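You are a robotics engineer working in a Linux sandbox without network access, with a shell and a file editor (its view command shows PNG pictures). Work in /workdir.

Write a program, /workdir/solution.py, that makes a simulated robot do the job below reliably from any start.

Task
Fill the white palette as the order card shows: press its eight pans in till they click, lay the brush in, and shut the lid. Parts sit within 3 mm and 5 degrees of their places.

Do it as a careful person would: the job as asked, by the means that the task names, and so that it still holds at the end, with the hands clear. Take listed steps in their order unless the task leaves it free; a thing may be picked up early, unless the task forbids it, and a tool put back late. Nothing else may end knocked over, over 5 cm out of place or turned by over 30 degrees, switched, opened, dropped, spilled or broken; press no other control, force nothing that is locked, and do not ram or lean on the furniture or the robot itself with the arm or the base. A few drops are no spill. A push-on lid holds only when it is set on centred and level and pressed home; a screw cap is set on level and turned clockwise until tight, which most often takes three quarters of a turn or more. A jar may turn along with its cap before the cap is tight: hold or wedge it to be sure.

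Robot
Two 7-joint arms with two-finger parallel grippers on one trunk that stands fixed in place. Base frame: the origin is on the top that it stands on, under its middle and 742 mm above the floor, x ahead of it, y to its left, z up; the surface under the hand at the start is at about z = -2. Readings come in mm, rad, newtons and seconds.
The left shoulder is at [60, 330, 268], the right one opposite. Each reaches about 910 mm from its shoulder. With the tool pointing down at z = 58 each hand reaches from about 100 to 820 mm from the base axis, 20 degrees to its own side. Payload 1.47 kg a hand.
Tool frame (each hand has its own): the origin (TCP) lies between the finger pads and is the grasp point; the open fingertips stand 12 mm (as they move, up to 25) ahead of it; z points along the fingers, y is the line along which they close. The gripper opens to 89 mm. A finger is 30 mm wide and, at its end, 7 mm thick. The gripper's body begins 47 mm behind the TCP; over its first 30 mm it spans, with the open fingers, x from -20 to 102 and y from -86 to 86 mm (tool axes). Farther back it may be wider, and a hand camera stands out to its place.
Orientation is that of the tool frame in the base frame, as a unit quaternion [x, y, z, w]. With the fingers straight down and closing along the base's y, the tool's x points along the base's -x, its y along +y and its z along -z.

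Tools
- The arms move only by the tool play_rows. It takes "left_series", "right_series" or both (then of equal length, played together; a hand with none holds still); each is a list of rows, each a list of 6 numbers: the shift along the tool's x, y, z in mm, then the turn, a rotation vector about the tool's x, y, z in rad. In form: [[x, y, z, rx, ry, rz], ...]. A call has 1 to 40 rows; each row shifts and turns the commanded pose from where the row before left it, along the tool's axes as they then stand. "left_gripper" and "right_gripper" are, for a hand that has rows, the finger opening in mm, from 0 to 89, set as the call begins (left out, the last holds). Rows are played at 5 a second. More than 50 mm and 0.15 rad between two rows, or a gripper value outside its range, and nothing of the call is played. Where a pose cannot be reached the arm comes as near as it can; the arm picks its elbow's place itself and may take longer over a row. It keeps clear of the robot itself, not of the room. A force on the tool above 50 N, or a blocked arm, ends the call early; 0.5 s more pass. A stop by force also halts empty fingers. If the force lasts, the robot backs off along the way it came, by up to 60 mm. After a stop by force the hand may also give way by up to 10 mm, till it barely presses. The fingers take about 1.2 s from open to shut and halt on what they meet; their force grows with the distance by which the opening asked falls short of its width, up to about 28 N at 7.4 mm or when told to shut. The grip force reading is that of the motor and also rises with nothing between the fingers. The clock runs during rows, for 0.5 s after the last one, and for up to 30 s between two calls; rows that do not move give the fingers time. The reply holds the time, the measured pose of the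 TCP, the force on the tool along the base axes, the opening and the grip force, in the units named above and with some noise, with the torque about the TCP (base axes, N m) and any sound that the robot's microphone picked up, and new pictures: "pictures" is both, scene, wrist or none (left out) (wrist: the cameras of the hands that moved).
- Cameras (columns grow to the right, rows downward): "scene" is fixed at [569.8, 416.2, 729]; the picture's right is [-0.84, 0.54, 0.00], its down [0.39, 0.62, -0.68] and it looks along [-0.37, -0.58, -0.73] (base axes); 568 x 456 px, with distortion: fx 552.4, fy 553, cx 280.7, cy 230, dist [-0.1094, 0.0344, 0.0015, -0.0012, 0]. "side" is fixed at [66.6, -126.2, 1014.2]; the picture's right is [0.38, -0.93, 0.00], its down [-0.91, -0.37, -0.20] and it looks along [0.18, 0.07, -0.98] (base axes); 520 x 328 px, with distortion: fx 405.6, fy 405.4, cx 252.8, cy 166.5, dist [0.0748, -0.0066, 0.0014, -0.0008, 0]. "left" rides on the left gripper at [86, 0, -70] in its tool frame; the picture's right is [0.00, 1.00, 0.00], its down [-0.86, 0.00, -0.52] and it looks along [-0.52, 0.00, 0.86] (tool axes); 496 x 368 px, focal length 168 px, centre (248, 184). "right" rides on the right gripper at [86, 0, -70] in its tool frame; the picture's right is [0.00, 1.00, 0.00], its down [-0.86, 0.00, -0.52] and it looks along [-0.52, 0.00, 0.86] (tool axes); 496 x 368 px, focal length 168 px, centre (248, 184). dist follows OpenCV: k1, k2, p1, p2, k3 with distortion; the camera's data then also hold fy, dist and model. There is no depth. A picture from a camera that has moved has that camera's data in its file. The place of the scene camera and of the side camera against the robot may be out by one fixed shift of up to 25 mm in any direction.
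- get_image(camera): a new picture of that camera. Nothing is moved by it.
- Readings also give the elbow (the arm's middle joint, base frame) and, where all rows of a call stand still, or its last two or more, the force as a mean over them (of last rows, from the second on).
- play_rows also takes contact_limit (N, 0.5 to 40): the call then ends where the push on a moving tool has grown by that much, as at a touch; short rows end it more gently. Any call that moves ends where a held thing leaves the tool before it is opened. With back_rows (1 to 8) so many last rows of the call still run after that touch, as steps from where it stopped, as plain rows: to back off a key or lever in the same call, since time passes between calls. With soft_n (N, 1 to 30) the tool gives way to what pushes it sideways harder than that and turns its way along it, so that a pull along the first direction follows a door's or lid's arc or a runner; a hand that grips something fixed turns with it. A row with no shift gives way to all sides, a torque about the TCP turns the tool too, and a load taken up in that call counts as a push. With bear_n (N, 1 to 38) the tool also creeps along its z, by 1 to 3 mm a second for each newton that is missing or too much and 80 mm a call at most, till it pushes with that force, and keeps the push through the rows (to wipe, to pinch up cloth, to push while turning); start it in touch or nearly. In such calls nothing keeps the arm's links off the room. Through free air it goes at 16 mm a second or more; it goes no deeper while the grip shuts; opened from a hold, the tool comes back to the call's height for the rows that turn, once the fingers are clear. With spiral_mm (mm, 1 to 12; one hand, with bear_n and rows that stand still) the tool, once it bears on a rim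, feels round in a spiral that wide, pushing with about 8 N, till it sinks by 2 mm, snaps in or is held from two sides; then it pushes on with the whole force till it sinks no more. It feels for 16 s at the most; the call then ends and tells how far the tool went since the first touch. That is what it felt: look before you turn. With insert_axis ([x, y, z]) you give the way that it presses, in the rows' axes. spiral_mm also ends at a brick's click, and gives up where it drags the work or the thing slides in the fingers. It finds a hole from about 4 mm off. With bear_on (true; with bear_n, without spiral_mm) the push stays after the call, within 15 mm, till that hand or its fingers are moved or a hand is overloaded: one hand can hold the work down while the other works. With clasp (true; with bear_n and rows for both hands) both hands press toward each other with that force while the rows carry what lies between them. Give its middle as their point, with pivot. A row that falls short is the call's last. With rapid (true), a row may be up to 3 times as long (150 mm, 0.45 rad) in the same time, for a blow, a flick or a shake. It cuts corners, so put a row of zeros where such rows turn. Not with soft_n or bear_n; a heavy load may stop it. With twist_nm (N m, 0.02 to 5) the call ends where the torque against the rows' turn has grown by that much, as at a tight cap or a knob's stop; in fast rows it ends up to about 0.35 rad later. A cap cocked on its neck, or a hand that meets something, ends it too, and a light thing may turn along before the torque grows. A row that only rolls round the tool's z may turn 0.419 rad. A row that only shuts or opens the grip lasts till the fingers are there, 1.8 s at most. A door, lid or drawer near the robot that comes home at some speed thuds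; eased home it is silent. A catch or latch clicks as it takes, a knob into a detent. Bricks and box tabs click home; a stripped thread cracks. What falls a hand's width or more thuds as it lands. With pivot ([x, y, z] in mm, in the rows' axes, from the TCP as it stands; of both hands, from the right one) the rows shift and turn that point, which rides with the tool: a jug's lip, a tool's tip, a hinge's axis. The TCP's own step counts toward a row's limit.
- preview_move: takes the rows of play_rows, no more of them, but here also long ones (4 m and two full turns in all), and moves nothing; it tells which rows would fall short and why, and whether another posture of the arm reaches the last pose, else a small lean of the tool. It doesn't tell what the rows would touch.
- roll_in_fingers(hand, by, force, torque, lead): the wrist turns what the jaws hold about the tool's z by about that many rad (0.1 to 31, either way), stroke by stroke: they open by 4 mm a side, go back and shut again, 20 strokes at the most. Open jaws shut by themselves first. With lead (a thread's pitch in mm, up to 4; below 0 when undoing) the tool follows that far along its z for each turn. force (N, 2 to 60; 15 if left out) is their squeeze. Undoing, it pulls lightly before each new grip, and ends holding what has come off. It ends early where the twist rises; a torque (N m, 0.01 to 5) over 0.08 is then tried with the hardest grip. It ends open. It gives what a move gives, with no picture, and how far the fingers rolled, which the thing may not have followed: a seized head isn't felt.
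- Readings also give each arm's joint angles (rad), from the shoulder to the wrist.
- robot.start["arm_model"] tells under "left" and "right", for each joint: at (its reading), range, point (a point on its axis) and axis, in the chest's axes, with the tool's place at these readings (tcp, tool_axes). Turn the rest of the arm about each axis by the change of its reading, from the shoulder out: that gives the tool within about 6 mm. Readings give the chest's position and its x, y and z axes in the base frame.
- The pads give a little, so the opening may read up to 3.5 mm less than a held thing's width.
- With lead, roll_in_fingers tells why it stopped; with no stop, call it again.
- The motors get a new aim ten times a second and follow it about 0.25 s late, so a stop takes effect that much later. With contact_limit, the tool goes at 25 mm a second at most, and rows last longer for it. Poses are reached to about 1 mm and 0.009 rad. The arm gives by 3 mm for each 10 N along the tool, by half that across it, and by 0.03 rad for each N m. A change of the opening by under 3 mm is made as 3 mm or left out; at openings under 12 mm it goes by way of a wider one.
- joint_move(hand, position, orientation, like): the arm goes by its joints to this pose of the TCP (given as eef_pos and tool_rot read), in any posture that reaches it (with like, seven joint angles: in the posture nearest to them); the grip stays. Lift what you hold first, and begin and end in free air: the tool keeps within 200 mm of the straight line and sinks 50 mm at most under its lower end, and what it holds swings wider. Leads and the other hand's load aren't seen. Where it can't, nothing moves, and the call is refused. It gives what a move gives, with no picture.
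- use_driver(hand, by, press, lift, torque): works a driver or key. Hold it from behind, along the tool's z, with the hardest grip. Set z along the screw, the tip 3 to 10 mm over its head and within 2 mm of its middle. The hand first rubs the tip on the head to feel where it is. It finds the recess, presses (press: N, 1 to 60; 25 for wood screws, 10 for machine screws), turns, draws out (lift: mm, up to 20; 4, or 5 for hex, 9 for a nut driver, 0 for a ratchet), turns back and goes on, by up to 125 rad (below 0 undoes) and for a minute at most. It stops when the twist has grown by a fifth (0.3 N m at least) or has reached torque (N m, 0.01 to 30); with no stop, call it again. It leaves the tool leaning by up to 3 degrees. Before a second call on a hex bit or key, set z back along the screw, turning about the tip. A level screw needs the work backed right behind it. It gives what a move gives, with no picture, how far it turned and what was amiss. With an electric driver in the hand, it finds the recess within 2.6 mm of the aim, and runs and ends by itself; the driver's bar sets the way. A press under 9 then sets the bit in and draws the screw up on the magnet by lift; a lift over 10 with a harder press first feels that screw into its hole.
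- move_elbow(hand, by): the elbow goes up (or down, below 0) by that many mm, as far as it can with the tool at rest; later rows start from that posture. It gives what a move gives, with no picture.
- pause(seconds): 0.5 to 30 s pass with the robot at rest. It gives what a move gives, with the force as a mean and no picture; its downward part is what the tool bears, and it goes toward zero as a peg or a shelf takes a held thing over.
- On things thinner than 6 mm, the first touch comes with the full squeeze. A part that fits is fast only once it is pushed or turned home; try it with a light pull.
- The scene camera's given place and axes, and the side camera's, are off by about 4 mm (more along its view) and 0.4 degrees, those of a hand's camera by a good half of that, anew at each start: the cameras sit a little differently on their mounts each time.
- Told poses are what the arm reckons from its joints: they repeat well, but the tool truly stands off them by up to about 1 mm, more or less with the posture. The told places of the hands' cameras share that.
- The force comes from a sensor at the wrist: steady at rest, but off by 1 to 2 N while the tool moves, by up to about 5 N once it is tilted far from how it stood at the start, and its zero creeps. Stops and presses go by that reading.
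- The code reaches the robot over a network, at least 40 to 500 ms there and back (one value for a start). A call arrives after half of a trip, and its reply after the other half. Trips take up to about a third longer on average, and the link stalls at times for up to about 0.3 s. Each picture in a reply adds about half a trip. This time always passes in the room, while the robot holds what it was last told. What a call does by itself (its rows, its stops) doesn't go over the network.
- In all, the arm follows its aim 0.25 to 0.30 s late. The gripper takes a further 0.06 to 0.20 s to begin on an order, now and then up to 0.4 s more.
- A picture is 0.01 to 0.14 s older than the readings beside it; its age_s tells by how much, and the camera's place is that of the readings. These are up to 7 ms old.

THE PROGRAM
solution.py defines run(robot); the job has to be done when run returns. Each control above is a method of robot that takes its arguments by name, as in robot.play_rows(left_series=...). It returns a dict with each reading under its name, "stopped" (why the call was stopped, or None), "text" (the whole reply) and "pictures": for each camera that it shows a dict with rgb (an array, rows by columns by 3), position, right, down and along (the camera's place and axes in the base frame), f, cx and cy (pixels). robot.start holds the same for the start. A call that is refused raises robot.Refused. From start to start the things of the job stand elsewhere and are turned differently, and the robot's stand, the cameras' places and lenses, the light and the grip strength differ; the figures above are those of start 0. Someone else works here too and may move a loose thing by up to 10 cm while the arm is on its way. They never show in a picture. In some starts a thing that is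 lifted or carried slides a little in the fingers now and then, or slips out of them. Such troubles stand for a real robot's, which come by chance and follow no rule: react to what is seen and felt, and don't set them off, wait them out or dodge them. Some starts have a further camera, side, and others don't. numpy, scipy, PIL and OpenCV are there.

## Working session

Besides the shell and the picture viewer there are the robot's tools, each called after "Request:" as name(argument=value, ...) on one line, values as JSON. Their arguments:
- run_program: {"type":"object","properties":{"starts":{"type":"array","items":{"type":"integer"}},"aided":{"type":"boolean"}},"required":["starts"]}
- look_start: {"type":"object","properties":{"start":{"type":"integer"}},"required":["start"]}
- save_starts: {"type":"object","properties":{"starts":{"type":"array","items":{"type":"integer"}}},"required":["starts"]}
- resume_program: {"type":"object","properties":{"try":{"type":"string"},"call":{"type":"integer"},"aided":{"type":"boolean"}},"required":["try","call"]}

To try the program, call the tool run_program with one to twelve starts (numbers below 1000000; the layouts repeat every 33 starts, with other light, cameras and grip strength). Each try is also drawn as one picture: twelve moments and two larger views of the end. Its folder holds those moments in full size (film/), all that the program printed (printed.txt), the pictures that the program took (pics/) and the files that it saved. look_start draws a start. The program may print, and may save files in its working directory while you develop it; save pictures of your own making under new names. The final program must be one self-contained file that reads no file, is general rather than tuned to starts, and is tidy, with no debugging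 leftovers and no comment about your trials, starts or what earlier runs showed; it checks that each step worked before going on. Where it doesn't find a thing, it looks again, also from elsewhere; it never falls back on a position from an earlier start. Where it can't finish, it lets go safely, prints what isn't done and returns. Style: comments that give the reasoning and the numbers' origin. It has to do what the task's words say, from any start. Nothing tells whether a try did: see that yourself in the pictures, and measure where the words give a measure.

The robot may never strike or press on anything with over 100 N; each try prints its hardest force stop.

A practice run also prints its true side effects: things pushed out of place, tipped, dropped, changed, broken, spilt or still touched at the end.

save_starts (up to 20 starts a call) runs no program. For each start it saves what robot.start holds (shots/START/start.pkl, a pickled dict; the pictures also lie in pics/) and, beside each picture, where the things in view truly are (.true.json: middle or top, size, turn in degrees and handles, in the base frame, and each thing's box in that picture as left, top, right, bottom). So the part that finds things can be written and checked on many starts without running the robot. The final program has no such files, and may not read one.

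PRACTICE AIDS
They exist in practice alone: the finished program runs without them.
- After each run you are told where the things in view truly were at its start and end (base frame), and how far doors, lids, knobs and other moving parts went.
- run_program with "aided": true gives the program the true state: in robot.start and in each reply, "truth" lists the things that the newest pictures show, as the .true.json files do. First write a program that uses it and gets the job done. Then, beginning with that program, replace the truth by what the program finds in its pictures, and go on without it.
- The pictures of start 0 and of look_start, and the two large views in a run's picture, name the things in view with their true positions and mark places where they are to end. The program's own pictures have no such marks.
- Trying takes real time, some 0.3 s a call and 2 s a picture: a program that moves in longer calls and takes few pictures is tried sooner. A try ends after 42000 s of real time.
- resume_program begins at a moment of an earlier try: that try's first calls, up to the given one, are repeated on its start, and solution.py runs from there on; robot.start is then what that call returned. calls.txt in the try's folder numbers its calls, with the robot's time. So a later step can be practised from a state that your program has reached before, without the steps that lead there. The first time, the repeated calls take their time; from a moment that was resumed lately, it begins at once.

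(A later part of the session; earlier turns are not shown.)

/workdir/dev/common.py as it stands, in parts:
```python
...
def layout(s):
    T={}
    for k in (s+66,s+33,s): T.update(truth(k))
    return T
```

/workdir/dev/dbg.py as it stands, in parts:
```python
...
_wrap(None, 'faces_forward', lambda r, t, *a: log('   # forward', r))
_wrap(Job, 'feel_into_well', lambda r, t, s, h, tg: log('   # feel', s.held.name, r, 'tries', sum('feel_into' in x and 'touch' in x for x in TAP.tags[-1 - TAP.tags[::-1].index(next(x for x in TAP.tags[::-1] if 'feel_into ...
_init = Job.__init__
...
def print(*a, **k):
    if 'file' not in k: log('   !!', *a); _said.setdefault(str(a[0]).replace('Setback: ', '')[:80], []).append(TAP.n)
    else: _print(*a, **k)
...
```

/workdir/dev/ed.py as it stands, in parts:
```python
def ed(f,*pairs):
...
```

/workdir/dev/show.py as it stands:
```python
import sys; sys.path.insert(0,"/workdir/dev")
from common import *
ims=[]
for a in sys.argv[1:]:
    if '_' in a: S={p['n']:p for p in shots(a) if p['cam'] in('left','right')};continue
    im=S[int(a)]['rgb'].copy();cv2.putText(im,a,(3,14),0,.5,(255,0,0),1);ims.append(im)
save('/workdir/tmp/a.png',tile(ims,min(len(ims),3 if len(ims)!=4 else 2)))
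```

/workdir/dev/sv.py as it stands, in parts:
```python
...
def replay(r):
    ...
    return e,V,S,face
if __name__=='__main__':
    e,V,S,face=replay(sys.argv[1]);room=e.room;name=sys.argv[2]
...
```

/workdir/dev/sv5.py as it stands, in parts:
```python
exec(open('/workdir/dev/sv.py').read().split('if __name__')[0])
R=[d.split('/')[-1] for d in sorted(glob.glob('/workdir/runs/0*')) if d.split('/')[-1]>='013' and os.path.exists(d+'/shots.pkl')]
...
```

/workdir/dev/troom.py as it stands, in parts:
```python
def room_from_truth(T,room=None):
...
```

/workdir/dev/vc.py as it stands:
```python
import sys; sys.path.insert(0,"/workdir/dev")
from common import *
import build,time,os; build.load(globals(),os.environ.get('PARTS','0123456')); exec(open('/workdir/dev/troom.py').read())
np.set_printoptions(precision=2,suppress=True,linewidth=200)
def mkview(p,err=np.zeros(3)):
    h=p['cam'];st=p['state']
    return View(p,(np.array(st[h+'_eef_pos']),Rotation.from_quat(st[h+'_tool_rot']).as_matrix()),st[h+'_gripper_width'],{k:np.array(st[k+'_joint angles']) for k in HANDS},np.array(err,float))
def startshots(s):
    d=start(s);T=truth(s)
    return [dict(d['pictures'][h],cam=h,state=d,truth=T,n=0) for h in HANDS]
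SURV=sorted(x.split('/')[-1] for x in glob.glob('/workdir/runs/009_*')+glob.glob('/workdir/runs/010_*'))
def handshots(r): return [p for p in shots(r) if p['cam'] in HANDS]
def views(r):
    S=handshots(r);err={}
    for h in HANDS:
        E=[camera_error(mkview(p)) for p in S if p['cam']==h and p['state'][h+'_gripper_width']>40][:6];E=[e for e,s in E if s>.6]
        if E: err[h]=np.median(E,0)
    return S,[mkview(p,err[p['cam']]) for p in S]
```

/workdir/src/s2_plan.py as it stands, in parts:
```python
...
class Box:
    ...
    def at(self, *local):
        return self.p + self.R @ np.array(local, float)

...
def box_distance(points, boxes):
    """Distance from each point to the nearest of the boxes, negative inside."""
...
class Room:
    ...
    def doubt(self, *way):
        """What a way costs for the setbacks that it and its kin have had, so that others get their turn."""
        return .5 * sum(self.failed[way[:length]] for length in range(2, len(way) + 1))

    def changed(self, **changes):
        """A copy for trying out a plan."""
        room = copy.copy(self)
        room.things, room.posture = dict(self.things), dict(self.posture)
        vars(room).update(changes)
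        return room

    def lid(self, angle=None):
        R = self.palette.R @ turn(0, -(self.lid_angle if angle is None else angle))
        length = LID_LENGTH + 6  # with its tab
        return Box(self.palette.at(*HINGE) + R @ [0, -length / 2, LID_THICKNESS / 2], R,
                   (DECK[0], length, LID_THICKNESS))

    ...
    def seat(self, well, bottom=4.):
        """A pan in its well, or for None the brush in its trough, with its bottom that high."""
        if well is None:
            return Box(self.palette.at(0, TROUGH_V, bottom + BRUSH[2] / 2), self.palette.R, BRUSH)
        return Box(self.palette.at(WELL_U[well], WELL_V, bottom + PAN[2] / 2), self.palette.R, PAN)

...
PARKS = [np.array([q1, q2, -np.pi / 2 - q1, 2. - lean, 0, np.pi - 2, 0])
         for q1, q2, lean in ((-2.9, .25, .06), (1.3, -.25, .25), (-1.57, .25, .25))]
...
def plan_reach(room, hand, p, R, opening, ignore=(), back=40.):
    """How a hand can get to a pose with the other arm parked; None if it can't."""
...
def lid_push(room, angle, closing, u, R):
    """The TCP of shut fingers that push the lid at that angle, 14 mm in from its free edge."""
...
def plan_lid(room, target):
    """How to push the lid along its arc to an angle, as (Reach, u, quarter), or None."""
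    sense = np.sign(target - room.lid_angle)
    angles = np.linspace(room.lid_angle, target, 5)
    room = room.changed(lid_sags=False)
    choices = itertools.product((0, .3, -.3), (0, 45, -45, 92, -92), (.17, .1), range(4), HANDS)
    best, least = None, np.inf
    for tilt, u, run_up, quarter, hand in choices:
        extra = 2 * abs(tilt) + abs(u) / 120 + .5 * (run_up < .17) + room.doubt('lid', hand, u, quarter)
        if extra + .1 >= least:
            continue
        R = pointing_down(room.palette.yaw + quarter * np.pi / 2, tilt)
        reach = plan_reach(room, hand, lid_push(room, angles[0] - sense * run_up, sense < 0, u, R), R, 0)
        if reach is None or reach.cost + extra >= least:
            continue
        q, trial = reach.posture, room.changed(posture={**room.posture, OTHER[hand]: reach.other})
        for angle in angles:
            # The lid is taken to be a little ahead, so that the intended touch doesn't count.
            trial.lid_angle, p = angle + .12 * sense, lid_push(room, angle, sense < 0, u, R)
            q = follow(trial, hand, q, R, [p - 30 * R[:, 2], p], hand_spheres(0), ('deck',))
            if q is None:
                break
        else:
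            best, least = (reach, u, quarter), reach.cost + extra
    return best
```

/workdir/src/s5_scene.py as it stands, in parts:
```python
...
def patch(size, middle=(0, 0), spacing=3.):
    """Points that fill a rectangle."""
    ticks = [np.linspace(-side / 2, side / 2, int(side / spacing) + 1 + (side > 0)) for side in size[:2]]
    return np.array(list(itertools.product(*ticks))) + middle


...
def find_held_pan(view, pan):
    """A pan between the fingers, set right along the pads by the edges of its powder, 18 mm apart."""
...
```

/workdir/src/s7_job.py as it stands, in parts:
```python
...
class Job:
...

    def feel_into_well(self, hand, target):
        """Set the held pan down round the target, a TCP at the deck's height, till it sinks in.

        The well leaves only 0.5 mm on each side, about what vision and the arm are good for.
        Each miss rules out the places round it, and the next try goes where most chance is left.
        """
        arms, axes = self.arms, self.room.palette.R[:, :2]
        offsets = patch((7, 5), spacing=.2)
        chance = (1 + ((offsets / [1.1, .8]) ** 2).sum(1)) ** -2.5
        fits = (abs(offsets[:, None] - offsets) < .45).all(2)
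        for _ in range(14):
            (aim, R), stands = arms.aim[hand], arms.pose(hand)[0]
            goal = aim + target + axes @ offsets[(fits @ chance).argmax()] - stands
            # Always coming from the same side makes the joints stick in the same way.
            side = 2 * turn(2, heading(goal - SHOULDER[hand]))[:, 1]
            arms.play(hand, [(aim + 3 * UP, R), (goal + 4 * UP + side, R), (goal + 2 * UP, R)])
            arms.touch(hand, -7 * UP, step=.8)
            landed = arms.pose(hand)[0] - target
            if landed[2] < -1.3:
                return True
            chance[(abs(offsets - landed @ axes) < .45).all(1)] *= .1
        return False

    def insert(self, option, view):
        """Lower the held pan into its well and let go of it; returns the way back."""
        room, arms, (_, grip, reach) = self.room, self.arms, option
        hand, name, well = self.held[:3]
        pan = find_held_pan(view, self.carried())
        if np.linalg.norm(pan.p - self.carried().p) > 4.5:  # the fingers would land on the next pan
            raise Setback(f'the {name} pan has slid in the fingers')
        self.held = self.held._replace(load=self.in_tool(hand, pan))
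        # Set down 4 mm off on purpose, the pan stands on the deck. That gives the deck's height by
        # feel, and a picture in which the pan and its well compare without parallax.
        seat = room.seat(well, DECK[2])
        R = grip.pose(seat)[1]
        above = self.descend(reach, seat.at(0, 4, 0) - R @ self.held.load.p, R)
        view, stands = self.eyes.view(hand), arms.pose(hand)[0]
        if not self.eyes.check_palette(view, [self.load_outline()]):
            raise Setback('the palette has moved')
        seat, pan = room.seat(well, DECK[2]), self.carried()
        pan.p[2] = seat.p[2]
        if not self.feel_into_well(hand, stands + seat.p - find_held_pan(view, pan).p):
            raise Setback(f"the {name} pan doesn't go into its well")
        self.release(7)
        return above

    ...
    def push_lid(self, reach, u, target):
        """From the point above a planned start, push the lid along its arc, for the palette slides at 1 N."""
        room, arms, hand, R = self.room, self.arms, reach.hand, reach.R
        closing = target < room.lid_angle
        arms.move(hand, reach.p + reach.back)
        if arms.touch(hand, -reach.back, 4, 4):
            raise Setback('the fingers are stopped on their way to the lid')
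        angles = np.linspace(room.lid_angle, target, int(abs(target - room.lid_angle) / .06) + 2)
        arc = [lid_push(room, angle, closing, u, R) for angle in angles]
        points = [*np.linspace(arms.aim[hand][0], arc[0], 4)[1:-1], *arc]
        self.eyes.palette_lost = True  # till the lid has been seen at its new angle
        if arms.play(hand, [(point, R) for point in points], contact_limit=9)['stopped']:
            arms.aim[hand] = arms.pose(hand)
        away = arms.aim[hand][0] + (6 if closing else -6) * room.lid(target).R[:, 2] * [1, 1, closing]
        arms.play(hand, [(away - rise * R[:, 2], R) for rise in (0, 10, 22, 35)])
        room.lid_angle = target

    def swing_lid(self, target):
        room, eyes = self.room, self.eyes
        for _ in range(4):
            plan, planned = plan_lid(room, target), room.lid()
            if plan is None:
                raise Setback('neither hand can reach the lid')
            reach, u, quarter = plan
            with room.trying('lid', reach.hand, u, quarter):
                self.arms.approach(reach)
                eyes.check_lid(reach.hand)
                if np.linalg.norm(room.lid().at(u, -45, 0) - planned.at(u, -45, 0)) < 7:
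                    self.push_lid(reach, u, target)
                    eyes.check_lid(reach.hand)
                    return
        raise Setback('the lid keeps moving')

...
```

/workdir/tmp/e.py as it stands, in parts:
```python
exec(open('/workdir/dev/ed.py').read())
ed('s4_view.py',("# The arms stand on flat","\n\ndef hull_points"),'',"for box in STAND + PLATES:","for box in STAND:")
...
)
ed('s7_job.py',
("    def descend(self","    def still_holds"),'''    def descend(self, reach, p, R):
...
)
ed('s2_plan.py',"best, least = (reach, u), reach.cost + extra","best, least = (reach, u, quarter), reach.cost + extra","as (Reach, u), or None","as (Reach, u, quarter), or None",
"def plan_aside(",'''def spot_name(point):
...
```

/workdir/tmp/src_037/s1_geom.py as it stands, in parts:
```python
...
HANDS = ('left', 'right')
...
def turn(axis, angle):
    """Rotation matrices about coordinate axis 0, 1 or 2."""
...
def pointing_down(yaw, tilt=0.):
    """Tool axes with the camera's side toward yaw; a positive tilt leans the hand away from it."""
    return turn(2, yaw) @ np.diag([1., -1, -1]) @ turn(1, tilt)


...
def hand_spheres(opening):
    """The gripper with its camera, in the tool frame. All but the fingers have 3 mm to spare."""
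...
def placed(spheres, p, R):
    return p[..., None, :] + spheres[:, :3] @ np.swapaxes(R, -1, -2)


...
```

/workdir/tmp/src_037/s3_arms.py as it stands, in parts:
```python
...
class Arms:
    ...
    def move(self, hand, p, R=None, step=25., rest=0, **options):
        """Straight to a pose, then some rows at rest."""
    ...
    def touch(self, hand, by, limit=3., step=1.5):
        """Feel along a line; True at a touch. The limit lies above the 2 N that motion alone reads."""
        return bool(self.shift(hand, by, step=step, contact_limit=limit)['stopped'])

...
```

View /workdir/runs/039_start214/film.png

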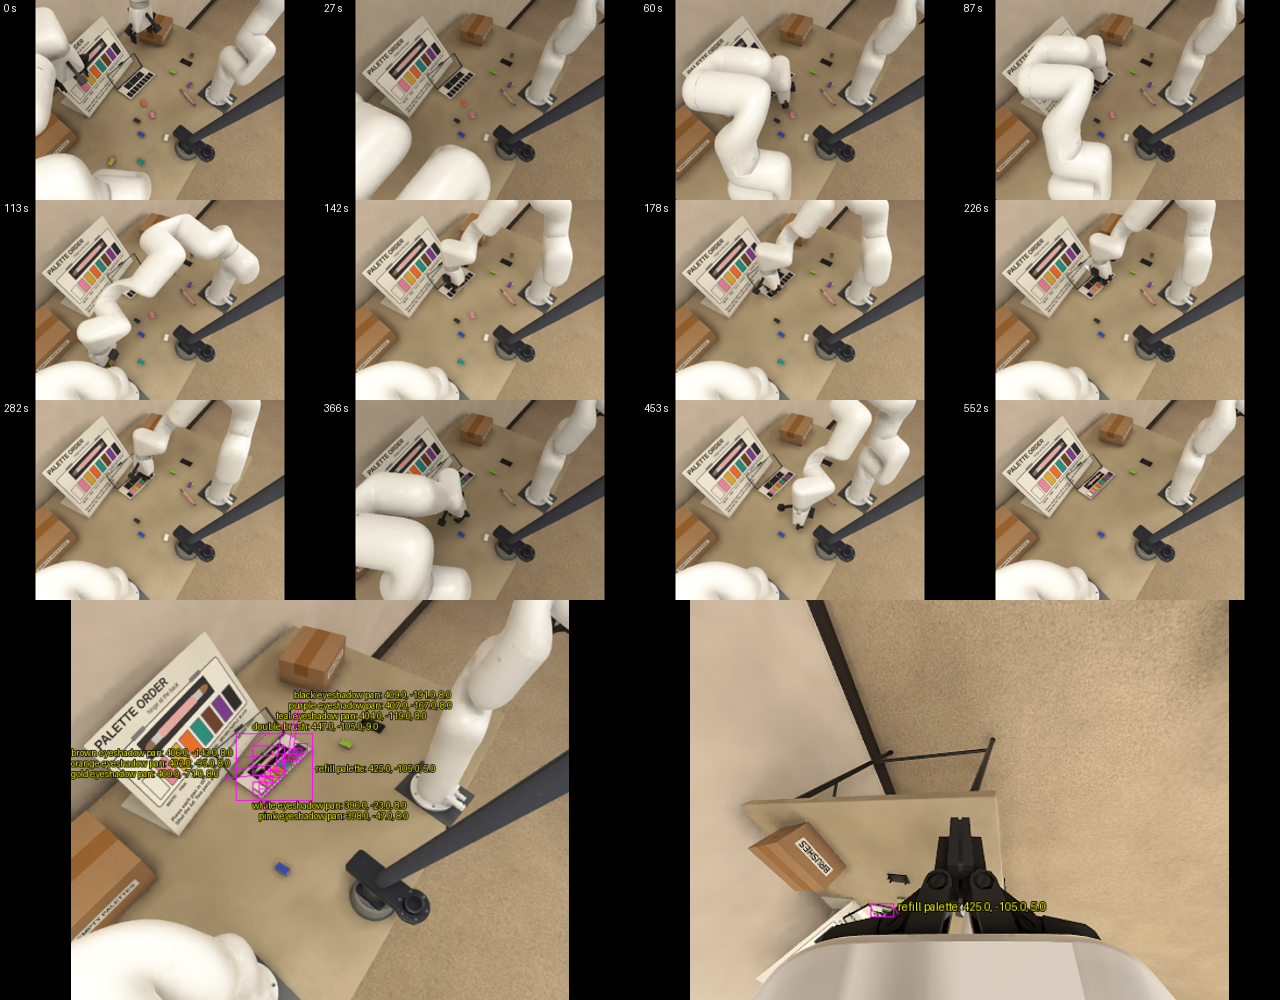

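```bash
cd /workdir && cat dev/sv.py | head -30; cat dev/troom.py; cat > dev/t13.py <<'E'
exec(open('/workdir/dev/sv.py').read().split('if __name__')[0])
for r in ('039_start214','031_start181'):
    e,V,S,face=replay(r);room=e.room;room.posture={h:PARKS[0] for h in HANDS}
    tr=room_from_truth(layout(16));c=room.fixed[0]
    print('seen card',c.p,np.degrees(c.yaw),c.size,[ (b.p,np.degrees(b.yaw),b.size) for b in tr.fixed if b.size[0]>300])
    room.lid_sags=False
    for a in (126,135):
        room.lid_angle=np.radians(a)
        for u in (-92,0,45,92,105):
            rim=room.lid().at(u,-46,-4.7);o=[]
            for run in (.17,.1,.05):
                R=pointing_down(room.palette.yaw);p=lid_push(room,room.lid_angle+run,True,u,R);t=hand_spheres(0)
                o.append([round((box_distance(placed(t,p,R),B)-t[:,3]).min(),1) for B in (room.fixed,[room.lid()])])
            print(a,u,'rim to card %.1f'%box_distance(rim,[c]),np.array(o).tolist())
E
python dev/t13.py
```

```text
exec(open('/workdir/dev/vc.py').read())
class FakeEyes(Eyes):
    def __init__(s): Eyes.__init__(s,None,None,Room())
def replay(r):
    S=[p for p in handshots(r) if p['tag'].endswith('tour')][:8];e=FakeEyes();room=e.room;V=[]
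    for h in HANDS:
        P=[p for p in S if p['cam']==h];vs=[mkview(p) for p in P]
        errors,shares=map(np.array,zip(*map(camera_error,vs)));e.offset[h]=np.median(errors[shares>=.8*shares.max()],0)
        e.table_colour[h]=table_colour(min(vs,key=lambda v:np.hypot(*v.p[:2])),room)
        for p in P: v=mkview(p,e.offset[h]);label(v,table_colour(v,room,e.table_colour[h]));V.append(v)
    assert e.refind_palette(V,*AREA);room.lid_angle=find_lid_angle(V,room)
    s,face=find_card([v for v in V if v.R[0,2]>.3],room.table);room.fixed=[card_block(face)]+find_cartons(V,room.table,(250,-900),(720,900))
    return e,V,S,face
if __name__=='__main__':
    e,V,S,face=replay(sys.argv[1]);room=e.room;name=sys.argv[2]
    top=TopView(V,room.table+9,*AREA,1.5,[room.deck(12),*lid_frame(room),*room.fixed])
    t=S[-1]['truth'][name+' eyeshadow pan'];b=Box(t['centre'],turn(2,np.radians(t['yaw'])),PAN)
    for near in (None,b): s,x=find_thing(top,name,near);print(s,x.p,top.sees(x))
    im=np.dstack([top.mean([v.rgb[...,k] for v in V]) for k in range(3)]).astype(np.uint8);sh=(top.share(**{name:1})*255).astype(np.uint8)
    save('/workdir/tmp/a.png',np.concatenate([im,np.dstack([sh]*3)],1).transpose(1,0,2)[::-1,::-1].copy())
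def room_from_truth(T,room=None):
    room=room or Room()
    l=T['refill palette lid'];pal=T['refill palette'];room.table=z=float(l['pivot'][2]-9.5)
    ax=np.array(l['axis'],float);a=np.radians(pal['yaw']);a+=wrap(heading(ax)-a,np.pi)
    R=turn(2,a);room.palette=Box(np.array(l['pivot'])-R@HINGE,R,DECK);room.lid_angle=np.radians(l['now']) if not isinstance(l['now'],str) else np.radians(float(l['now'].split()[0]))
    room.fixed=[]
    for n,t in T.items():
        if 'size' not in t: continue
        R=turn(2,np.radians(t['yaw']))
        if 'eyesh' in n: room.things[n.split()[0]]=Box(t['centre'],R,PAN)
        elif n=='double brush': room.things['brush']=Box(t['centre'],R,BRUSH)
        elif n=='order card':
            F=R@turn(0,CARD_SLOPE);o=np.array([*t['centre'][:2],z])-96.5*R[:,1]
            room.fixed.append(Box(o+F@[0,150,-75],F,(420,300,150)))
        elif 'palette' not in n or 'carton' in n: room.fixed.append(Box(t['centre'],R,t['size']))
    return room
seen card [634.1   36.56  95.33] -75.77349302342661 [420. 300. 150.] [(array([632.59,  39.06,  87.73]), np.float64(-74.0), array([420., 300., 150.]))]
126 -92 rim to card 27.2 [[-22.1, 3.0], [-16.0, -0.8], [-11.5, -2.1]]
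126 0 rim to card 41.0 [[-8.4, 3.0], [-2.2, -0.8], [2.3, -2.1]]
126 45 rim to card 47.7 [[-1.6, 3.0], [4.5, -0.8], [9.0, -2.1]]
126 92 rim to card 54.7 [[5.4, 3.0], [11.6, -0.8], [16.1, -2.1]]
126 105 rim to card 56.7 [[8.4, 3.0], [14.3, -0.8], [18.6, -2.1]]
135 -92 rim to card 12.7 [[-35.2, -0.8], [-29.5, -2.5], [-25.3, -2.4]]
135 0 rim to card 26.5 [[-21.5, -0.8], [-15.8, -2.5], [-11.5, -2.4]]
135 45 rim to card 33.2 [[-14.8, -0.8], [-9.0, -2.5], [-4.8, -2.4]]
135 92 rim to card 40.2 [[-7.7, -0.8], [-2.0, -2.5], [2.2, -2.4]]
135 105 rim to card 42.2 [[-3.4, -0.7], [1.6, -2.5], [5.4, -2.4]]
seen card [628.62  38.24  99.5 ] -74.14056330730375 [420. 300. 150.] [(array([632.59,  39.06,  87.73]), np.float64(-74.0), array([420., 300., 150.]))]
126 -92 rim to card 25.0 [[-24.0, 3.0], [-17.9, -0.8], [-13.4, -2.1]]
126 0 rim to card 40.7 [[-8.4, 3.0], [-2.2, -0.8], [2.3, -2.1]]
126 45 rim to card 48.4 [[-0.7, 3.0], [5.5, -0.8], [9.9, -2.1]]
126 92 rim to card 56.4 [[7.3, 3.0], [13.5, -0.8], [17.9, -2.1]]
126 105 rim to card 58.6 [[10.0, 3.0], [16.0, -0.8], [20.5, -2.1]]
135 -92 rim to card 10.6 [[-37.1, -0.8], [-31.4, -2.5], [-27.2, -2.4]]
135 0 rim to card 26.3 [[-21.5, -0.8], [-15.8, -2.5], [-11.5, -2.4]]
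135 45 rim to card 33.9 [[-13.8, -0.8], [-8.1, -2.5], [-3.9, -2.4]]
135 92 rim to card 41.9 [[-5.8, -0.8], [-0.1, -2.5], [4.1, -2.4]]
135 105 rim to card 44.1 [[-2.3, -0.7], [3.0, -2.5], [7.0, -2.4]]
```

```bash
cd /workdir && python dev/show.py 039_start214 332 338 039_start215 64 68
```

```text
(no output)
```

View /workdir/tmp/a.png

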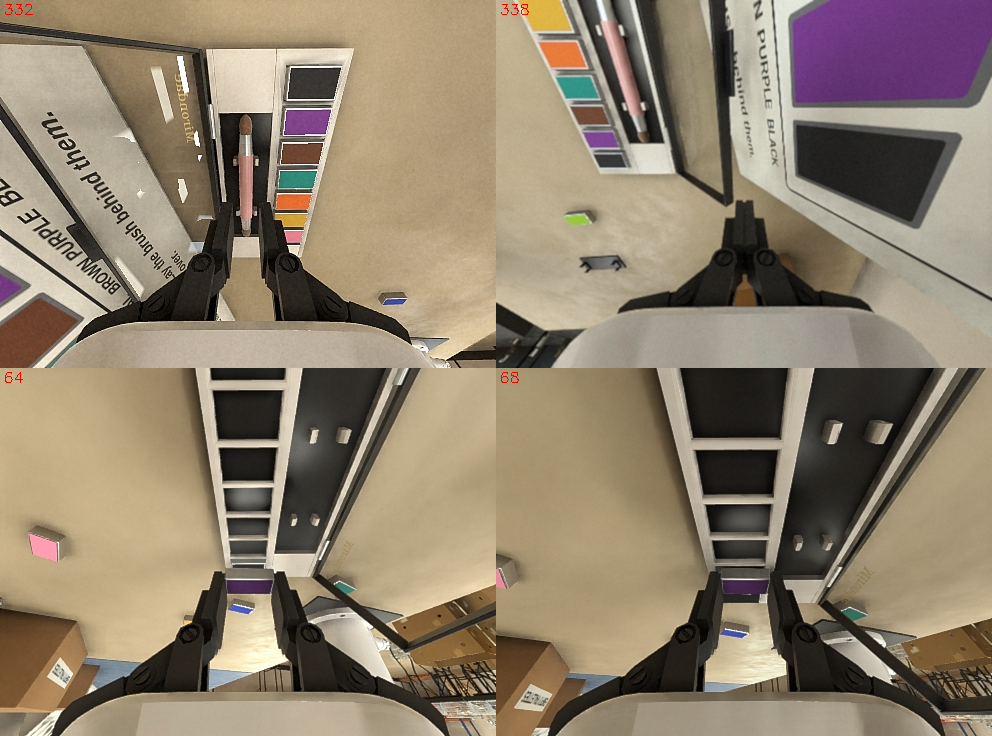

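```bash
cd /workdir && python - <<'E'
exec(open('/workdir/dev/ed.py').read())
ed('s2_plan.py',("    room = room.changed(lid_sags=False)\n","        reach = plan_reach(room, hand, lid_push("),
"""    # The lid is taken to be a little ahead all along, so that the intended touch doesn't count.
    room = room.changed(lid_sags=False, lid_angle=angles[0] + .06 * sense)
    leans = (0, 0), (0, .3), (0, -.3), (1, .3), (1, -.3)  # as (axis of the palette, angle)
    choices = itertools.product(leans, (0, 45, -45, 92, -92, 103, -103), (.17, .1, .05), range(4), HANDS)
    best, least = None, np.inf
    for (axis, lean), u, run_up, quarter, hand in choices:
        extra = 2 * abs(lean) + abs(u) / 120 + 7 * (.17 - run_up) + room.doubt('lid', hand, u, quarter)
        if extra + .1 >= least:
            continue
        R = room.palette.R @ turn(axis, lean) @ pointing_down(quarter * np.pi / 2)
""",
"""            # The lid is taken to be a little ahead, so that the intended touch doesn't count.
""","")
ed('s7_job.py',"def feel_into_well(self, hand, target):","def feel_into_well(self, hand, target, rival):",
"""        Each miss rules out the places round it, and the next try goes where most chance is left.
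""","""        Each miss rules out the places round it, and the next try goes where most chance is left.
        Some chance goes to the rival, an offset from the target by an earlier measurement.
""",
"""        offsets = patch((7, 5), spacing=.2)
        chance = (1 + ((offsets / [1.1, .8]) ** 2).sum(1)) ** -2.5
""","""        offsets = patch((9, 5), spacing=.2)
        chance = sum(weight * (1 + (((offsets - middle) / [1.1, .8]) ** 2).sum(1)) ** -2.5
                     for weight, middle in ((1, 0), (.25, rival @ axes)))
""",
"""        if not self.feel_into_well(hand, stands + seat.p - find_held_pan(view, pan).p):
""","""        seen = find_held_pan(view, pan)
        if not self.feel_into_well(hand, stands + seat.p - seen.p, seen.p - pan.p):
""")
E
cat dev/ed.py; sed -n '/^def plan_lid/,$p' src/s2_plan.py; sed -i 's/lambda r, t, s, h, tg: log/lambda r, t, s, h, tg, rv: log/' dev/dbg.py
cat > dev/t14.py <<'E'
exec(open('/workdir/dev/vc.py').read())
for s in range(33):
    room=room_from_truth(layout(s));room.posture={h:PARKS[0] for h in HANDS};o=[]
    room.things={k:v for k,v in room.things.items() if k in('green','blue')}
    for b in room.fixed:
        if 80<b.size[2]<115: b.size=np.r_[b.size[:2]+30,116];b.p[2]=room.table+55
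    for d in (0,8,8):
        for b in room.fixed:
            if b.size[0]>300: b.p[0]-=d
        for a in (126,136):
            room.lid_angle=np.radians(a);t=time.time();pl=plan_lid(room,.1)
            if not pl: o.append('NONE');continue
            r,u,q=pl;lean=r.R[:,2]@room.palette.R;run=np.linalg.norm(r.p-lid_push(room,room.lid_angle,True,u,r.R))
            o.append('%.1f,u%d,q%d,l%.1f/%.1f,r%.0f'%(r.cost,u,q,*lean[:2]+.001,run) if u or abs(lean[:2]).max()>.1 or run<13 else '.')
    if set(o)!={'.'}: print(s,*o)
E
python dev/t14.py
```

```text
def ed(f,*pairs):
    p='/workdir/src/'+f if not f.startswith('/') else f;s=open(p).read()
    for a,b in zip(pairs[::2],pairs[1::2]):
        if isinstance(a,tuple):
            assert s.count(a[0])==1,(f,a[0],s.count(a[0]));i=s.index(a[0]);j=s.index(a[1],i+1) if a[1] else len(s);s=s[:i]+b+s[j:]
        else:
            assert s.count(a)==1,(f,a,s.count(a));s=s.replace(a,b)
    open(p,'w').write(s)
def plan_lid(room, target):
    """How to push the lid along its arc to an angle, as (Reach, u, quarter), or None."""
    sense = np.sign(target - room.lid_angle)
    angles = np.linspace(room.lid_angle, target, 5)
    # The lid is taken to be a little ahead all along, so that the intended touch doesn't count.
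    room = room.changed(lid_sags=False, lid_angle=angles[0] + .06 * sense)
    leans = (0, 0), (0, .3), (0, -.3), (1, .3), (1, -.3)  # as (axis of the palette, angle)
    choices = itertools.product(leans, (0, 45, -45, 92, -92, 103, -103), (.17, .1, .05), range(4), HANDS)
    best, least = None, np.inf
    for (axis, lean), u, run_up, quarter, hand in choices:
        extra = 2 * abs(lean) + abs(u) / 120 + 7 * (.17 - run_up) + room.doubt('lid', hand, u, quarter)
        if extra + .1 >= least:
            continue
        R = room.palette.R @ turn(axis, lean) @ pointing_down(quarter * np.pi / 2)
        reach = plan_reach(room, hand, lid_push(room, angles[0] - sense * run_up, sense < 0, u, R), R, 0)
        if reach is None or reach.cost + extra >= least:
            continue
        q, trial = reach.posture, room.changed(posture={**room.posture, OTHER[hand]: reach.other})
        for angle in angles:
            trial.lid_angle, p = angle + .12 * sense, lid_push(room, angle, sense < 0, u, R)
            q = follow(trial, hand, q, R, [p - 30 * R[:, 2], p], hand_spheres(0), ('deck',))
            if q is None:
                break
        else:
            best, least = (reach, u, quarter), reach.cost + extra
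    return best
15 0.0,u-92,q3,l0.0/0.0,r16 0.5,u-103,q3,l0.0/0.0,r10 0.2,u-103,q3,l0.0/0.0,r16 1.1,u-103,q2,l0.3/0.0,r16 0.3,u-103,q3,l0.0/0.0,r10 1.6,u-103,q0,l0.3/0.0,r10
16 0.3,u92,q3,l0.0/0.0,r10 1.1,u103,q0,l-0.3/0.0,r16 0.4,u103,q2,l-0.3/0.0,r16 1.6,u103,q2,l-0.3/0.0,r10 0.7,u103,q2,l-0.3/0.0,r16 NONE
21 0.1,u45,q1,l0.0/0.0,r16 0.1,u45,q1,l0.0/0.0,r16 0.1,u45,q1,l0.0/0.0,r16 0.1,u45,q1,l0.0/0.0,r16 0.1,u45,q1,l0.0/0.0,r16 0.1,u45,q1,l0.0/0.0,r16
23 . 0.1,u-45,q3,l0.0/0.0,r16 . 0.1,u-92,q3,l0.0/0.0,r16 0.0,u-45,q3,l0.0/0.0,r16 0.1,u-103,q3,l0.0/0.0,r16
26 . 0.1,u-45,q1,l0.0/0.0,r16 . 0.1,u-45,q1,l0.0/0.0,r16 . 0.1,u-45,q1,l0.0/0.0,r16
```

```bash
cd /workdir && python - <<'E'
exec(open('/workdir/dev/ed.py').read())
ed('s7_job.py',"""                if np.linalg.norm(room.lid().at(u, -45, 0) - planned.at(u, -45, 0)) < 7:
                    self.push_lid(reach, u, target)
""","""                drift = room.lid().at(u, -45, 0) - planned.at(u, -45, 0)
                if np.linalg.norm(drift) < 6:  # else the plan is made anew
                    self.arms.move(reach.hand, reach.p + reach.back + drift)
                    self.push_lid(reach, u, target)
""","""        arms.move(hand, reach.p + reach.back)
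        if arms.touch(hand, -reach.back, 4, 4):""","""        if arms.touch(hand, -reach.back, 4, 4):""")
E
dev/mk.sh
```

```text
2280 solution.py
```

Request:
run_program(starts=[214,218,219,220,221,222,223,224])

```text
start 214: the program ran to its end; ended at 684 s after 408 calls; force stops 0; side effects: none; picture: runs/040_start214/film.png
truly, at the start (base frame, mm): refill palette middle [425.0, -105.0, 5.0], turned -85.0 degrees; double brush middle [164.0, -215.0, 5.0], turned 167.0 degrees; white eyeshadow pan middle [101.0, 26.0, 4.0], turned -153.0 degrees; pink eyeshadow pan middle [228.0, -16.0, 4.0], turned 57.0 degrees; gold eyeshadow pan middle [201.0, 269.0, 4.0], turned 21.0 degrees; orange eyeshadow pan middle [308.0, -35.0, 4.0], turned 59.0 degrees; teal eyeshadow pan middle [107.0, 182.0, 4.0], turned -81.0 degrees; brown eyeshadow pan middle [331.0, -470.0, 4.0], turned -153.0 degrees; purple eyeshadow pan middle [205.0, -284.0, 4.0], turned 3.0 degrees; black eyeshadow pan middle [260.0, 57.0, 4.0], turned -78.0 degrees; refill palette lid middle [505.0, -99.0, 41.0], turned to 125.8 degrees (shut 0.0, open 135.0); order card middle [594.0, 28.0, 131.0], turned -74.0 degrees; green eyeshadow pan middle [329.0, -291.0, 4.0], turned -79.0 degrees; carton of empty palettes middle [480.0, 433.0, 54.0], turned -85.0 degrees; brush stand middle [322.0, -403.0, 6.0], turned 9.0 degrees; blue eyeshadow pan middle [196.0, 93.0, 4.0], turned -82.0 degrees
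truly, at the end (base frame, mm): refill palette middle [425.0, -106.0, 5.0], turned -86.0 degrees; double brush middle [446.0, -104.0, 9.0], turned 94.0 degrees; white eyeshadow pan middle [396.0, -24.0, 8.0], turned -86.0 degrees; pink eyeshadow pan middle [398.0, -48.0, 8.0], turned 94.0 degrees; gold eyeshadow pan middle [400.0, -72.0, 8.0], turned -86.0 degrees; orange eyeshadow pan middle [402.0, -96.0, 8.0], turned 94.0 degrees; teal eyeshadow pan middle [403.0, -120.0, 8.0], turned -86.0 degrees; brown eyeshadow pan middle [405.0, -144.0, 8.0], turned -86.0 degrees; purple eyeshadow pan middle [407.0, -167.0, 8.0], turned -86.0 degrees; black eyeshadow pan middle [409.0, -191.0, 8.0], turned -86.0 degrees; blotter cup middle [106.0, 899.0, 44.0], turned -61.0 degrees; carton of blotters middle [413.0, 787.0, 49.0], turned -90.0 degrees
truly, parts that move: refill palette lid turns from 0 (shut) to 135 (open) degrees: 125.8 at the start, -0 to 135 on the way, -0 at the end
the lid isn't where it should be [351, 365, 376]; The palette is filled and shut. [408];
time 684.4 cpu 41

start 218: the program ran to its end; ended at 727 s after 401 calls; force stops 0; side effects: none; picture: runs/040_start218/film.png
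truly, at the start (base frame, mm): refill palette middle [205.0, 140.0, 3.0], turned 95.0 degrees; double brush middle [256.0, -227.0, 3.0], turned -143.0 degrees; pink eyeshadow pan middle [177.0, 455.0, 2.0], turned 140.0 degrees; gold eyeshadow pan middle [214.0, 367.0, 2.0], turned -39.0 degrees; orange eyeshadow pan middle [387.0, 260.0, 2.0], turned 146.0 degrees; teal eyeshadow pan middle [329.0, 525.0, 2.0], turned -55.0 degrees; brown eyeshadow pan middle [346.0, 32.0, 2.0], turned 111.0 degrees; purple eyeshadow pan middle [101.0, 122.0, 2.0], turned -174.0 degrees; black eyeshadow pan middle [-21.0, 391.0, 2.0], turned -27.0 degrees; order card middle [574.0, 165.0, 130.0], turned -87.0 degrees; carton of brushes middle [548.0, -192.0, 42.0], turned -72.0 degrees; green eyeshadow pan middle [268.0, -4.0, 2.0], turned -81.0 degrees; brush stand middle [257.0, -116.0, 5.0], turned 7.0 degrees; refill palette lid middle [125.0, 132.0, 40.0], turned to 125.8 degrees (shut 0.0, open 135.0)
truly, at the end (base frame, mm): refill palette middle [205.0, 141.0, 3.0], turned 96.0 degrees; double brush middle [183.0, 139.0, 7.0], turned -84.0 degrees; white eyeshadow pan middle [235.0, 60.0, 6.0], turned -84.0 degrees; pink eyeshadow pan middle [233.0, 84.0, 6.0], turned 96.0 degrees; gold eyeshadow pan middle [231.0, 108.0, 6.0], turned -84.0 degrees; orange eyeshadow pan middle [228.0, 132.0, 6.0], turned 96.0 degrees; teal eyeshadow pan middle [226.0, 155.0, 6.0], turned -84.0 degrees; brown eyeshadow pan middle [224.0, 179.0, 6.0], turned 96.0 degrees; purple eyeshadow pan middle [221.0, 203.0, 6.0], turned 96.0 degrees; black eyeshadow pan middle [219.0, 227.0, 6.0], turned -84.0 degrees; blotter cup middle [94.0, 1194.0, 42.0], turned -63.0 degrees; carton of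 empty palettes middle [449.0, 713.0, 52.0], turned -87.0 degrees
truly, parts that move: refill palette lid turns from 0 (shut) to 135 (open) degrees: 125.8 at the start, -0 to 129.8 on the way, -0 at the end
The palette is filled and shut. [401];
time 726.5 cpu 52

start 219: the program ran to its end; ended at 1013 s after 537 calls; force stops 0; side effects: none; picture: runs/040_start219/film.png
truly, at the start (base frame, mm): refill palette middle [205.0, 126.0, 5.0], turned 18.0 degrees; double brush middle [243.0, -277.0, 6.0], turned 95.0 degrees; white eyeshadow pan middle [123.0, -108.0, 4.0], turned 89.0 degrees; pink eyeshadow pan middle [223.0, 332.0, 4.0], turned 3.0 degrees; gold eyeshadow pan middle [44.0, 148.0, 4.0], turned -27.0 degrees; orange eyeshadow pan middle [205.0, 269.0, 4.0], turned -175.0 degrees; teal eyeshadow pan middle [205.0, 514.0, 4.0], turned -49.0 degrees; brown eyeshadow pan middle [342.0, -208.0, 4.0], turned -10.0 degrees; purple eyeshadow pan middle [173.0, -59.0, 4.0], turned 8.0 degrees; black eyeshadow pan middle [283.0, 280.0, 4.0], turned 81.0 degrees; order card middle [543.0, 141.0, 131.0], turned -87.0 degrees; carton of empty palettes middle [438.0, 638.0, 54.0], turned -85.0 degrees; green eyeshadow pan middle [286.0, -85.0, 4.0], turned -79.0 degrees; refill palette lid middle [180.0, 203.0, 41.0], turned to 125.8 degrees (shut 0.0, open 135.0); carton of brushes middle [572.0, -262.0, 44.0], turned -70.0 degrees; blue eyeshadow pan middle [153.0, 299.0, 4.0], turned -82.0 degrees
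truly, at the end (base frame, mm): refill palette middle [206.0, 126.0, 5.0], turned 18.0 degrees; double brush middle [198.0, 146.0, 8.0], turned -162.0 degrees; white eyeshadow pan middle [133.0, 78.0, 8.0], turned 18.0 degrees; pink eyeshadow pan middle [156.0, 86.0, 8.0], turned 18.0 degrees; gold eyeshadow pan middle [179.0, 93.0, 8.0], turned 18.0 degrees; orange eyeshadow pan middle [202.0, 100.0, 8.0], turned 18.0 degrees; teal eyeshadow pan middle [225.0, 108.0, 8.0], turned 18.0 degrees; brown eyeshadow pan middle [247.0, 115.0, 8.0], turned -162.0 degrees; purple eyeshadow pan middle [270.0, 123.0, 8.0], turned 18.0 degrees; black eyeshadow pan middle [293.0, 130.0, 8.0], turned -162.0 degrees; blotter cup middle [65.0, 1105.0, 44.0], turned -61.0 degrees; carton of blotters middle [372.0, 992.0, 49.0], turned -90.0 degrees
truly, parts that move: refill palette lid turns from 0 (shut) to 135 (open) degrees: 125.8 at the start, -0 to 129.2 on the way, -0 at the end
stopped in row 4 (left hand): the held thing left the tool; the commanded pose i [32]; stopped (left hand): the held thing left the tool; the commanded pose is now the [149, 484]; stopped (right hand): the held thing left the tool; the commanded pose is now th [225]; The palette is filled and shut. [537];
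time 1013.1 cpu 67

start 220: the program ran to its end; ended at 861 s after 456 calls; force stops 0; side effects: none; picture: runs/040_start220/film.png
truly, at the start (base frame, mm): refill palette middle [314.0, 142.0, 2.0], turned 97.0 degrees; double brush middle [400.0, -119.0, 2.0], turned 169.0 degrees; white eyeshadow pan middle [67.0, -123.0, 1.0], turned -55.0 degrees; pink eyeshadow pan middle [169.0, 404.0, 1.0], turned 90.0 degrees; gold eyeshadow pan middle [326.0, 491.0, 1.0], turned 118.0 degrees; orange eyeshadow pan middle [192.0, 13.0, 1.0], turned -26.0 degrees; teal eyeshadow pan middle [194.0, 230.0, 1.0], turned -67.0 degrees; brown eyeshadow pan middle [148.0, 298.0, 1.0], turned 157.0 degrees; purple eyeshadow pan middle [124.0, 44.0, 1.0], turned -19.0 degrees; black eyeshadow pan middle [219.0, 174.0, 1.0], turned -146.0 degrees; order card middle [538.0, 186.0, 129.0], turned -90.0 degrees; refill palette lid middle [234.0, 132.0, 39.0], turned to 125.8 degrees (shut 0.0, open 135.0); green eyeshadow pan middle [260.0, -43.0, 1.0], turned -88.0 degrees; carton of empty palettes middle [530.0, 646.0, 51.0], turned -94.0 degrees; brush stand middle [235.0, -153.0, 4.0], turned 0.0 degrees; carton of brushes middle [514.0, -264.0, 41.0], turned -79.0 degrees
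truly, at the end (base frame, mm): refill palette middle [315.0, 142.0, 2.0], turned 97.0 degrees; double brush middle [292.0, 140.0, 6.0], turned 97.0 degrees; white eyeshadow pan middle [347.0, 61.0, 5.0], turned 96.0 degrees; pink eyeshadow pan middle [344.0, 85.0, 5.0], turned 97.0 degrees; gold eyeshadow pan middle [341.0, 109.0, 5.0], turned 96.0 degrees; orange eyeshadow pan middle [338.0, 132.0, 5.0], turned -84.0 degrees; teal eyeshadow pan middle [336.0, 156.0, 5.0], turned 96.0 degrees; brown eyeshadow pan middle [333.0, 180.0, 5.0], turned -83.0 degrees; purple eyeshadow pan middle [330.0, 204.0, 5.0], turned 97.0 degrees; black eyeshadow pan middle [327.0, 228.0, 5.0], turned 96.0 degrees; blotter cup middle [238.0, 1167.0, 41.0], turned -70.0 degrees
truly, parts that move: refill palette lid turns from 0 (shut) to 135 (open) degrees: 125.8 at the start, -0 to 133.2 on the way, -0 at the end
the hand is stopped on its way to the brown one [254]; The palette is filled and shut. [456];
time 860.6 cpu 57

start 221: the program ran to its end; ended at 791 s after 499 calls; force stops 0; side effects: none; picture: runs/040_start221/film.png
truly, at the start (base frame, mm): refill palette middle [375.0, 83.0, -3.0], turned -81.0 degrees; double brush middle [282.0, -63.0, 1.0], turned 88.0 degrees; white eyeshadow pan middle [138.0, -65.0, -4.0], turned 18.0 degrees; pink eyeshadow pan middle [75.0, 106.0, -4.0], turned 84.0 degrees; gold eyeshadow pan middle [171.0, 173.0, -4.0], turned -100.0 degrees; orange eyeshadow pan middle [183.0, -5.0, -4.0], turned 72.0 degrees; teal eyeshadow pan middle [224.0, 328.0, -4.0], turned 82.0 degrees; brown eyeshadow pan middle [229.0, 134.0, -4.0], turned 43.0 degrees; purple eyeshadow pan middle [140.0, -192.0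, -4.0], turned -174.0 degrees; black eyeshadow pan middle [217.0, 67.0, -4.0], turned 149.0 degrees; order card middle [607.0, -24.0, 124.0], turned -92.0 degrees; refill palette lid middle [455.0, 96.0, 34.0], turned to 125.8 degrees (shut 0.0, open 135.0); green eyeshadow pan middle [288.0, -126.0, -4.0], turned -93.0 degrees; blue eyeshadow pan middle [218.0, 270.0, -4.0], turned -93.0 degrees; carton of brushes middle [521.0, -361.0, 36.0], turned -81.0 degrees; brush stand middle [245.0, -241.0, -1.0], turned -2.0 degrees
truly, at the end (base frame, mm): refill palette middle [375.0, 83.0, -3.0], turned -81.0 degrees; double brush middle [397.0, 85.0, 1.0], turned -81.0 degrees; white eyeshadow pan middle [340.0, 162.0, 1.0], turned -81.0 degrees; pink eyeshadow pan middle [343.0, 139.0, 1.0], turned 99.0 degrees; gold eyeshadow pan middle [347.0, 115.0, 1.0], turned 99.0 degrees; orange eyeshadow pan middle [351.0, 91.0, 1.0], turned 99.0 degrees; teal eyeshadow pan middle [354.0, 68.0, 1.0], turned -81.0 degrees; brown eyeshadow pan middle [358.0, 44.0, 1.0], turned -81.0 degrees; purple eyeshadow pan middle [361.0, 20.0, 1.0], turned -81.0 degrees; black eyeshadow pan middle [365.0, -4.0, 1.0], turned 99.0 degrees; blotter cup middle [287.0, 1078.0, 36.0], turned -72.0 degrees
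truly, parts that move: refill palette lid turns from 0 (shut) to 135 (open) degrees: 125.8 at the start, 125.8 to 135 on the way, 135 at the end
stopped (left hand): the held thing left the tool; the commanded pose is now the [33]; stopped (right hand): the held thing left the tool; the commanded pose is now th [192]; the lid keeps moving [441, 450, 459, 468, '..7']; Not done: the lid [499];
time 791.0 cpu 72

start 222: the program ran to its end; ended at 629 s after 364 calls; force stops 0; side effects: none; picture: runs/040_start222/film.png
truly, at the start (base frame, mm): refill palette middle [196.0, 72.0, 4.0], turned -5.0 degrees; double brush middle [366.0, -197.0, 4.0], turned 94.0 degrees; white eyeshadow pan middle [206.0, -167.0, 3.0], turned 14.0 degrees; pink eyeshadow pan middle [179.0, 356.0, 3.0], turned 170.0 degrees; gold eyeshadow pan middle [276.0, 324.0, 3.0], turned -72.0 degrees; orange eyeshadow pan middle [207.0, -61.0, 3.0], turned 73.0 degrees; teal eyeshadow pan middle [214.0, 571.0, 3.0], turned -79.0 degrees; brown eyeshadow pan middle [335.0, 188.0, 3.0], turned 115.0 degrees; purple eyeshadow pan middle [214.0, -265.0, 3.0], turned 153.0 degrees; black eyeshadow pan middle [206.0, 457.0, 3.0], turned 144.0 degrees; order card middle [527.0, 143.0, 130.0], turned -92.0 degrees; green eyeshadow pan middle [287.0, -82.0, 3.0], turned -79.0 degrees; refill palette lid middle [202.0, 152.0, 41.0], turned to 125.8 degrees (shut 0.0, open 135.0); carton of empty palettes middle [441.0, 641.0, 53.0], turned -85.0 degrees; brush stand middle [280.0, -195.0, 5.0], turned 9.0 degrees; carton of blotters middle [374.0, 995.0, 48.0], turned -90.0 degrees
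truly, at the end (base frame, mm): refill palette middle [196.0, 71.0, 4.0], turned -5.0 degrees; double brush middle [197.0, 94.0, 8.0], turned 175.0 degrees; white eyeshadow pan middle [110.0, 56.0, 7.0], turned -5.0 degrees; pink eyeshadow pan middle [134.0, 54.0, 7.0], turned -5.0 degrees; gold eyeshadow pan middle [158.0, 52.0, 7.0], turned 175.0 degrees; orange eyeshadow pan middle [182.0, 50.0, 7.0], turned -5.0 degrees; teal eyeshadow pan middle [206.0, 48.0, 7.0], turned 175.0 degrees; brown eyeshadow pan middle [230.0, 46.0, 7.0], turned -5.0 degrees; purple eyeshadow pan middle [254.0, 44.0, 7.0], turned -5.0 degrees; black eyeshadow pan middle [278.0, 42.0, 7.0], turned 175.0 degrees; carton of blotters middle [374.0, 995.0, 48.0], turned -90.0 degrees
truly, parts that move: refill palette lid turns from 0 (shut) to 135 (open) degrees: 125.8 at the start, 0 to 129.6 on the way, -0 at the end
The palette is filled and shut. [364];
time 628.5 cpu 39

start 223: the program ran to its end; ended at 1221 s after 637 calls; force stops 0; side effects: none; picture: runs/040_start223/film.png
truly, at the start (base frame, mm): refill palette middle [286.0, 170.0, 1.0], turned -177.0 degrees; double brush middle [285.0, -191.0, 1.0], turned 142.0 degrees; white eyeshadow pan middle [254.0, -3.0, 0.0], turned -51.0 degrees; pink eyeshadow pan middle [161.0, 383.0, 0.0], turned 138.0 degrees; gold eyeshadow pan middle [463.0, 297.0, 0.0], turned -14.0 degrees; orange eyeshadow pan middle [338.0, -292.0, 0.0], turned 44.0 degrees; teal eyeshadow pan middle [394.0, 483.0, 0.0], turned 112.0 degrees; brown eyeshadow pan middle [207.0, 31.0, 0.0], turned -103.0 degrees; purple eyeshadow pan middle [111.0, -37.0, 0.0], turned -8.0 degrees; black eyeshadow pan middle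 [388.0, 344.0, 0.0], turned -36.0 degrees; order card middle [548.0, -16.0, 127.0], turned -101.0 degrees; refill palette lid middle [291.0, 89.0, 37.0], turned to 125.8 degrees (shut 0.0, open 135.0); carton of empty palettes middle [669.0, 510.0, 50.0], turned -107.0 degrees; blue eyeshadow pan middle [279.0, 300.0, 0.0], turned -104.0 degrees; green eyeshadow pan middle [260.0, -105.0, 0.0], turned -101.0 degrees; brush stand middle [212.0, -207.0, 2.0], turned -13.0 degrees
truly, at the end (base frame, mm): refill palette middle [287.0, 170.0, 1.0], turned -177.0 degrees; double brush middle [285.0, -191.0, 1.0], turned 142.0 degrees; white eyeshadow pan middle [370.0, 197.0, 4.0], turned 3.0 degrees; pink eyeshadow pan middle [346.0, 196.0, 4.0], turned 3.0 degrees; gold eyeshadow pan middle [322.0, 195.0, 4.0], turned -177.0 degrees; orange eyeshadow pan middle [338.0, -292.0, 0.0], turned 44.0 degrees; teal eyeshadow pan middle [274.0, 192.0, 4.0], turned 3.0 degrees; brown eyeshadow pan middle [250.0, 191.0, 4.0], turned 3.0 degrees; purple eyeshadow pan middle [226.0, 189.0, 4.0], turned -177.0 degrees; black eyeshadow pan middle [202.0, 188.0, 4.0], turned 3.0 degrees
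truly, parts that move: refill palette lid turns from 0 (shut) to 135 (open) degrees: 125.8 at the start, 125.8 to 131.4 on the way, 131.4 at the end
neither hand can reach the orange one [193, 198, 204, 290, '..11']; the orange one isn't to be found [269, 499, 609]; the hand is stopped on its way to the gold one [308]; Not done: the orange pan, the brush, the lid [637];
time 1220.8 cpu 127

start 224: the program ran to its end; ended at 710 s after 422 calls; force stops 0; side effects: none; picture: runs/040_start224/film.png
truly, at the start (base frame, mm): refill palette middle [193.0, 78.0, 4.0], turned 154.0 degrees; double brush middle [107.0, -191.0, 4.0], turned -98.0 degrees; white eyeshadow pan middle [182.0, -75.0, 3.0], turned -69.0 degrees; pink eyeshadow pan middle [408.0, 263.0, 3.0], turned 171.0 degrees; gold eyeshadow pan middle [212.0, 308.0, 3.0], turned 167.0 degrees; orange eyeshadow pan middle [404.0, -87.0, 3.0], turned -27.0 degrees; teal eyeshadow pan middle [337.0, 309.0, 3.0], turned -179.0 degrees; brown eyeshadow pan middle [325.0, 231.0, 3.0], turned 121.0 degrees; purple eyeshadow pan middle [347.0, -166.0, 3.0], turned -83.0 degrees; black eyeshadow pan middle [243.0, 397.0, 3.0], turned -173.0 degrees; carton of empty palettes middle [661.0, 479.0, 53.0], turned -107.0 degrees; order card middle [583.0, 42.0, 130.0], turned -100.0 degrees; green eyeshadow pan middle [246.0, -132.0, 3.0], turned -101.0 degrees; refill palette lid middle [157.0, 5.0, 41.0], turned to 125.8 degrees (shut 0.0, open 135.0); blue eyeshadow pan middle [269.0, 273.0, 3.0], turned -104.0 degrees; brush stand middle [196.0, -234.0, 5.0], turned -13.0 degrees
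truly, at the end (base frame, mm): refill palette middle [193.0, 78.0, 4.0], turned 154.0 degrees; double brush middle [184.0, 59.0, 8.0], turned -26.0 degrees; white eyeshadow pan middle [279.0, 61.0, 7.0], turned 154.0 degrees; pink eyeshadow pan middle [257.0, 71.0, 7.0], turned 154.0 degrees; gold eyeshadow pan middle [236.0, 82.0, 7.0], turned 154.0 degrees; orange eyeshadow pan middle [214.0, 93.0, 7.0], turned 154.0 degrees; teal eyeshadow pan middle [193.0, 103.0, 7.0], turned 154.0 degrees; brown eyeshadow pan middle [171.0, 114.0, 7.0], turned 154.0 degrees; purple eyeshadow pan middle [150.0, 124.0, 7.0], turned -26.0 degrees; black eyeshadow pan middle [128.0, 135.0, 7.0], turned 154.0 degrees
truly, parts that move: refill palette lid turns from 0 (shut) to 135 (open) degrees: 125.8 at the start, 0 to 129.7 on the way, -0 at the end
stopped (left hand): the held thing left the tool; the commanded pose is now the [33]; stopped (right hand): the held thing left the tool; the commanded pose is now th [146]; The palette is filled and shut. [422];
time 709.5 cpu 47
```

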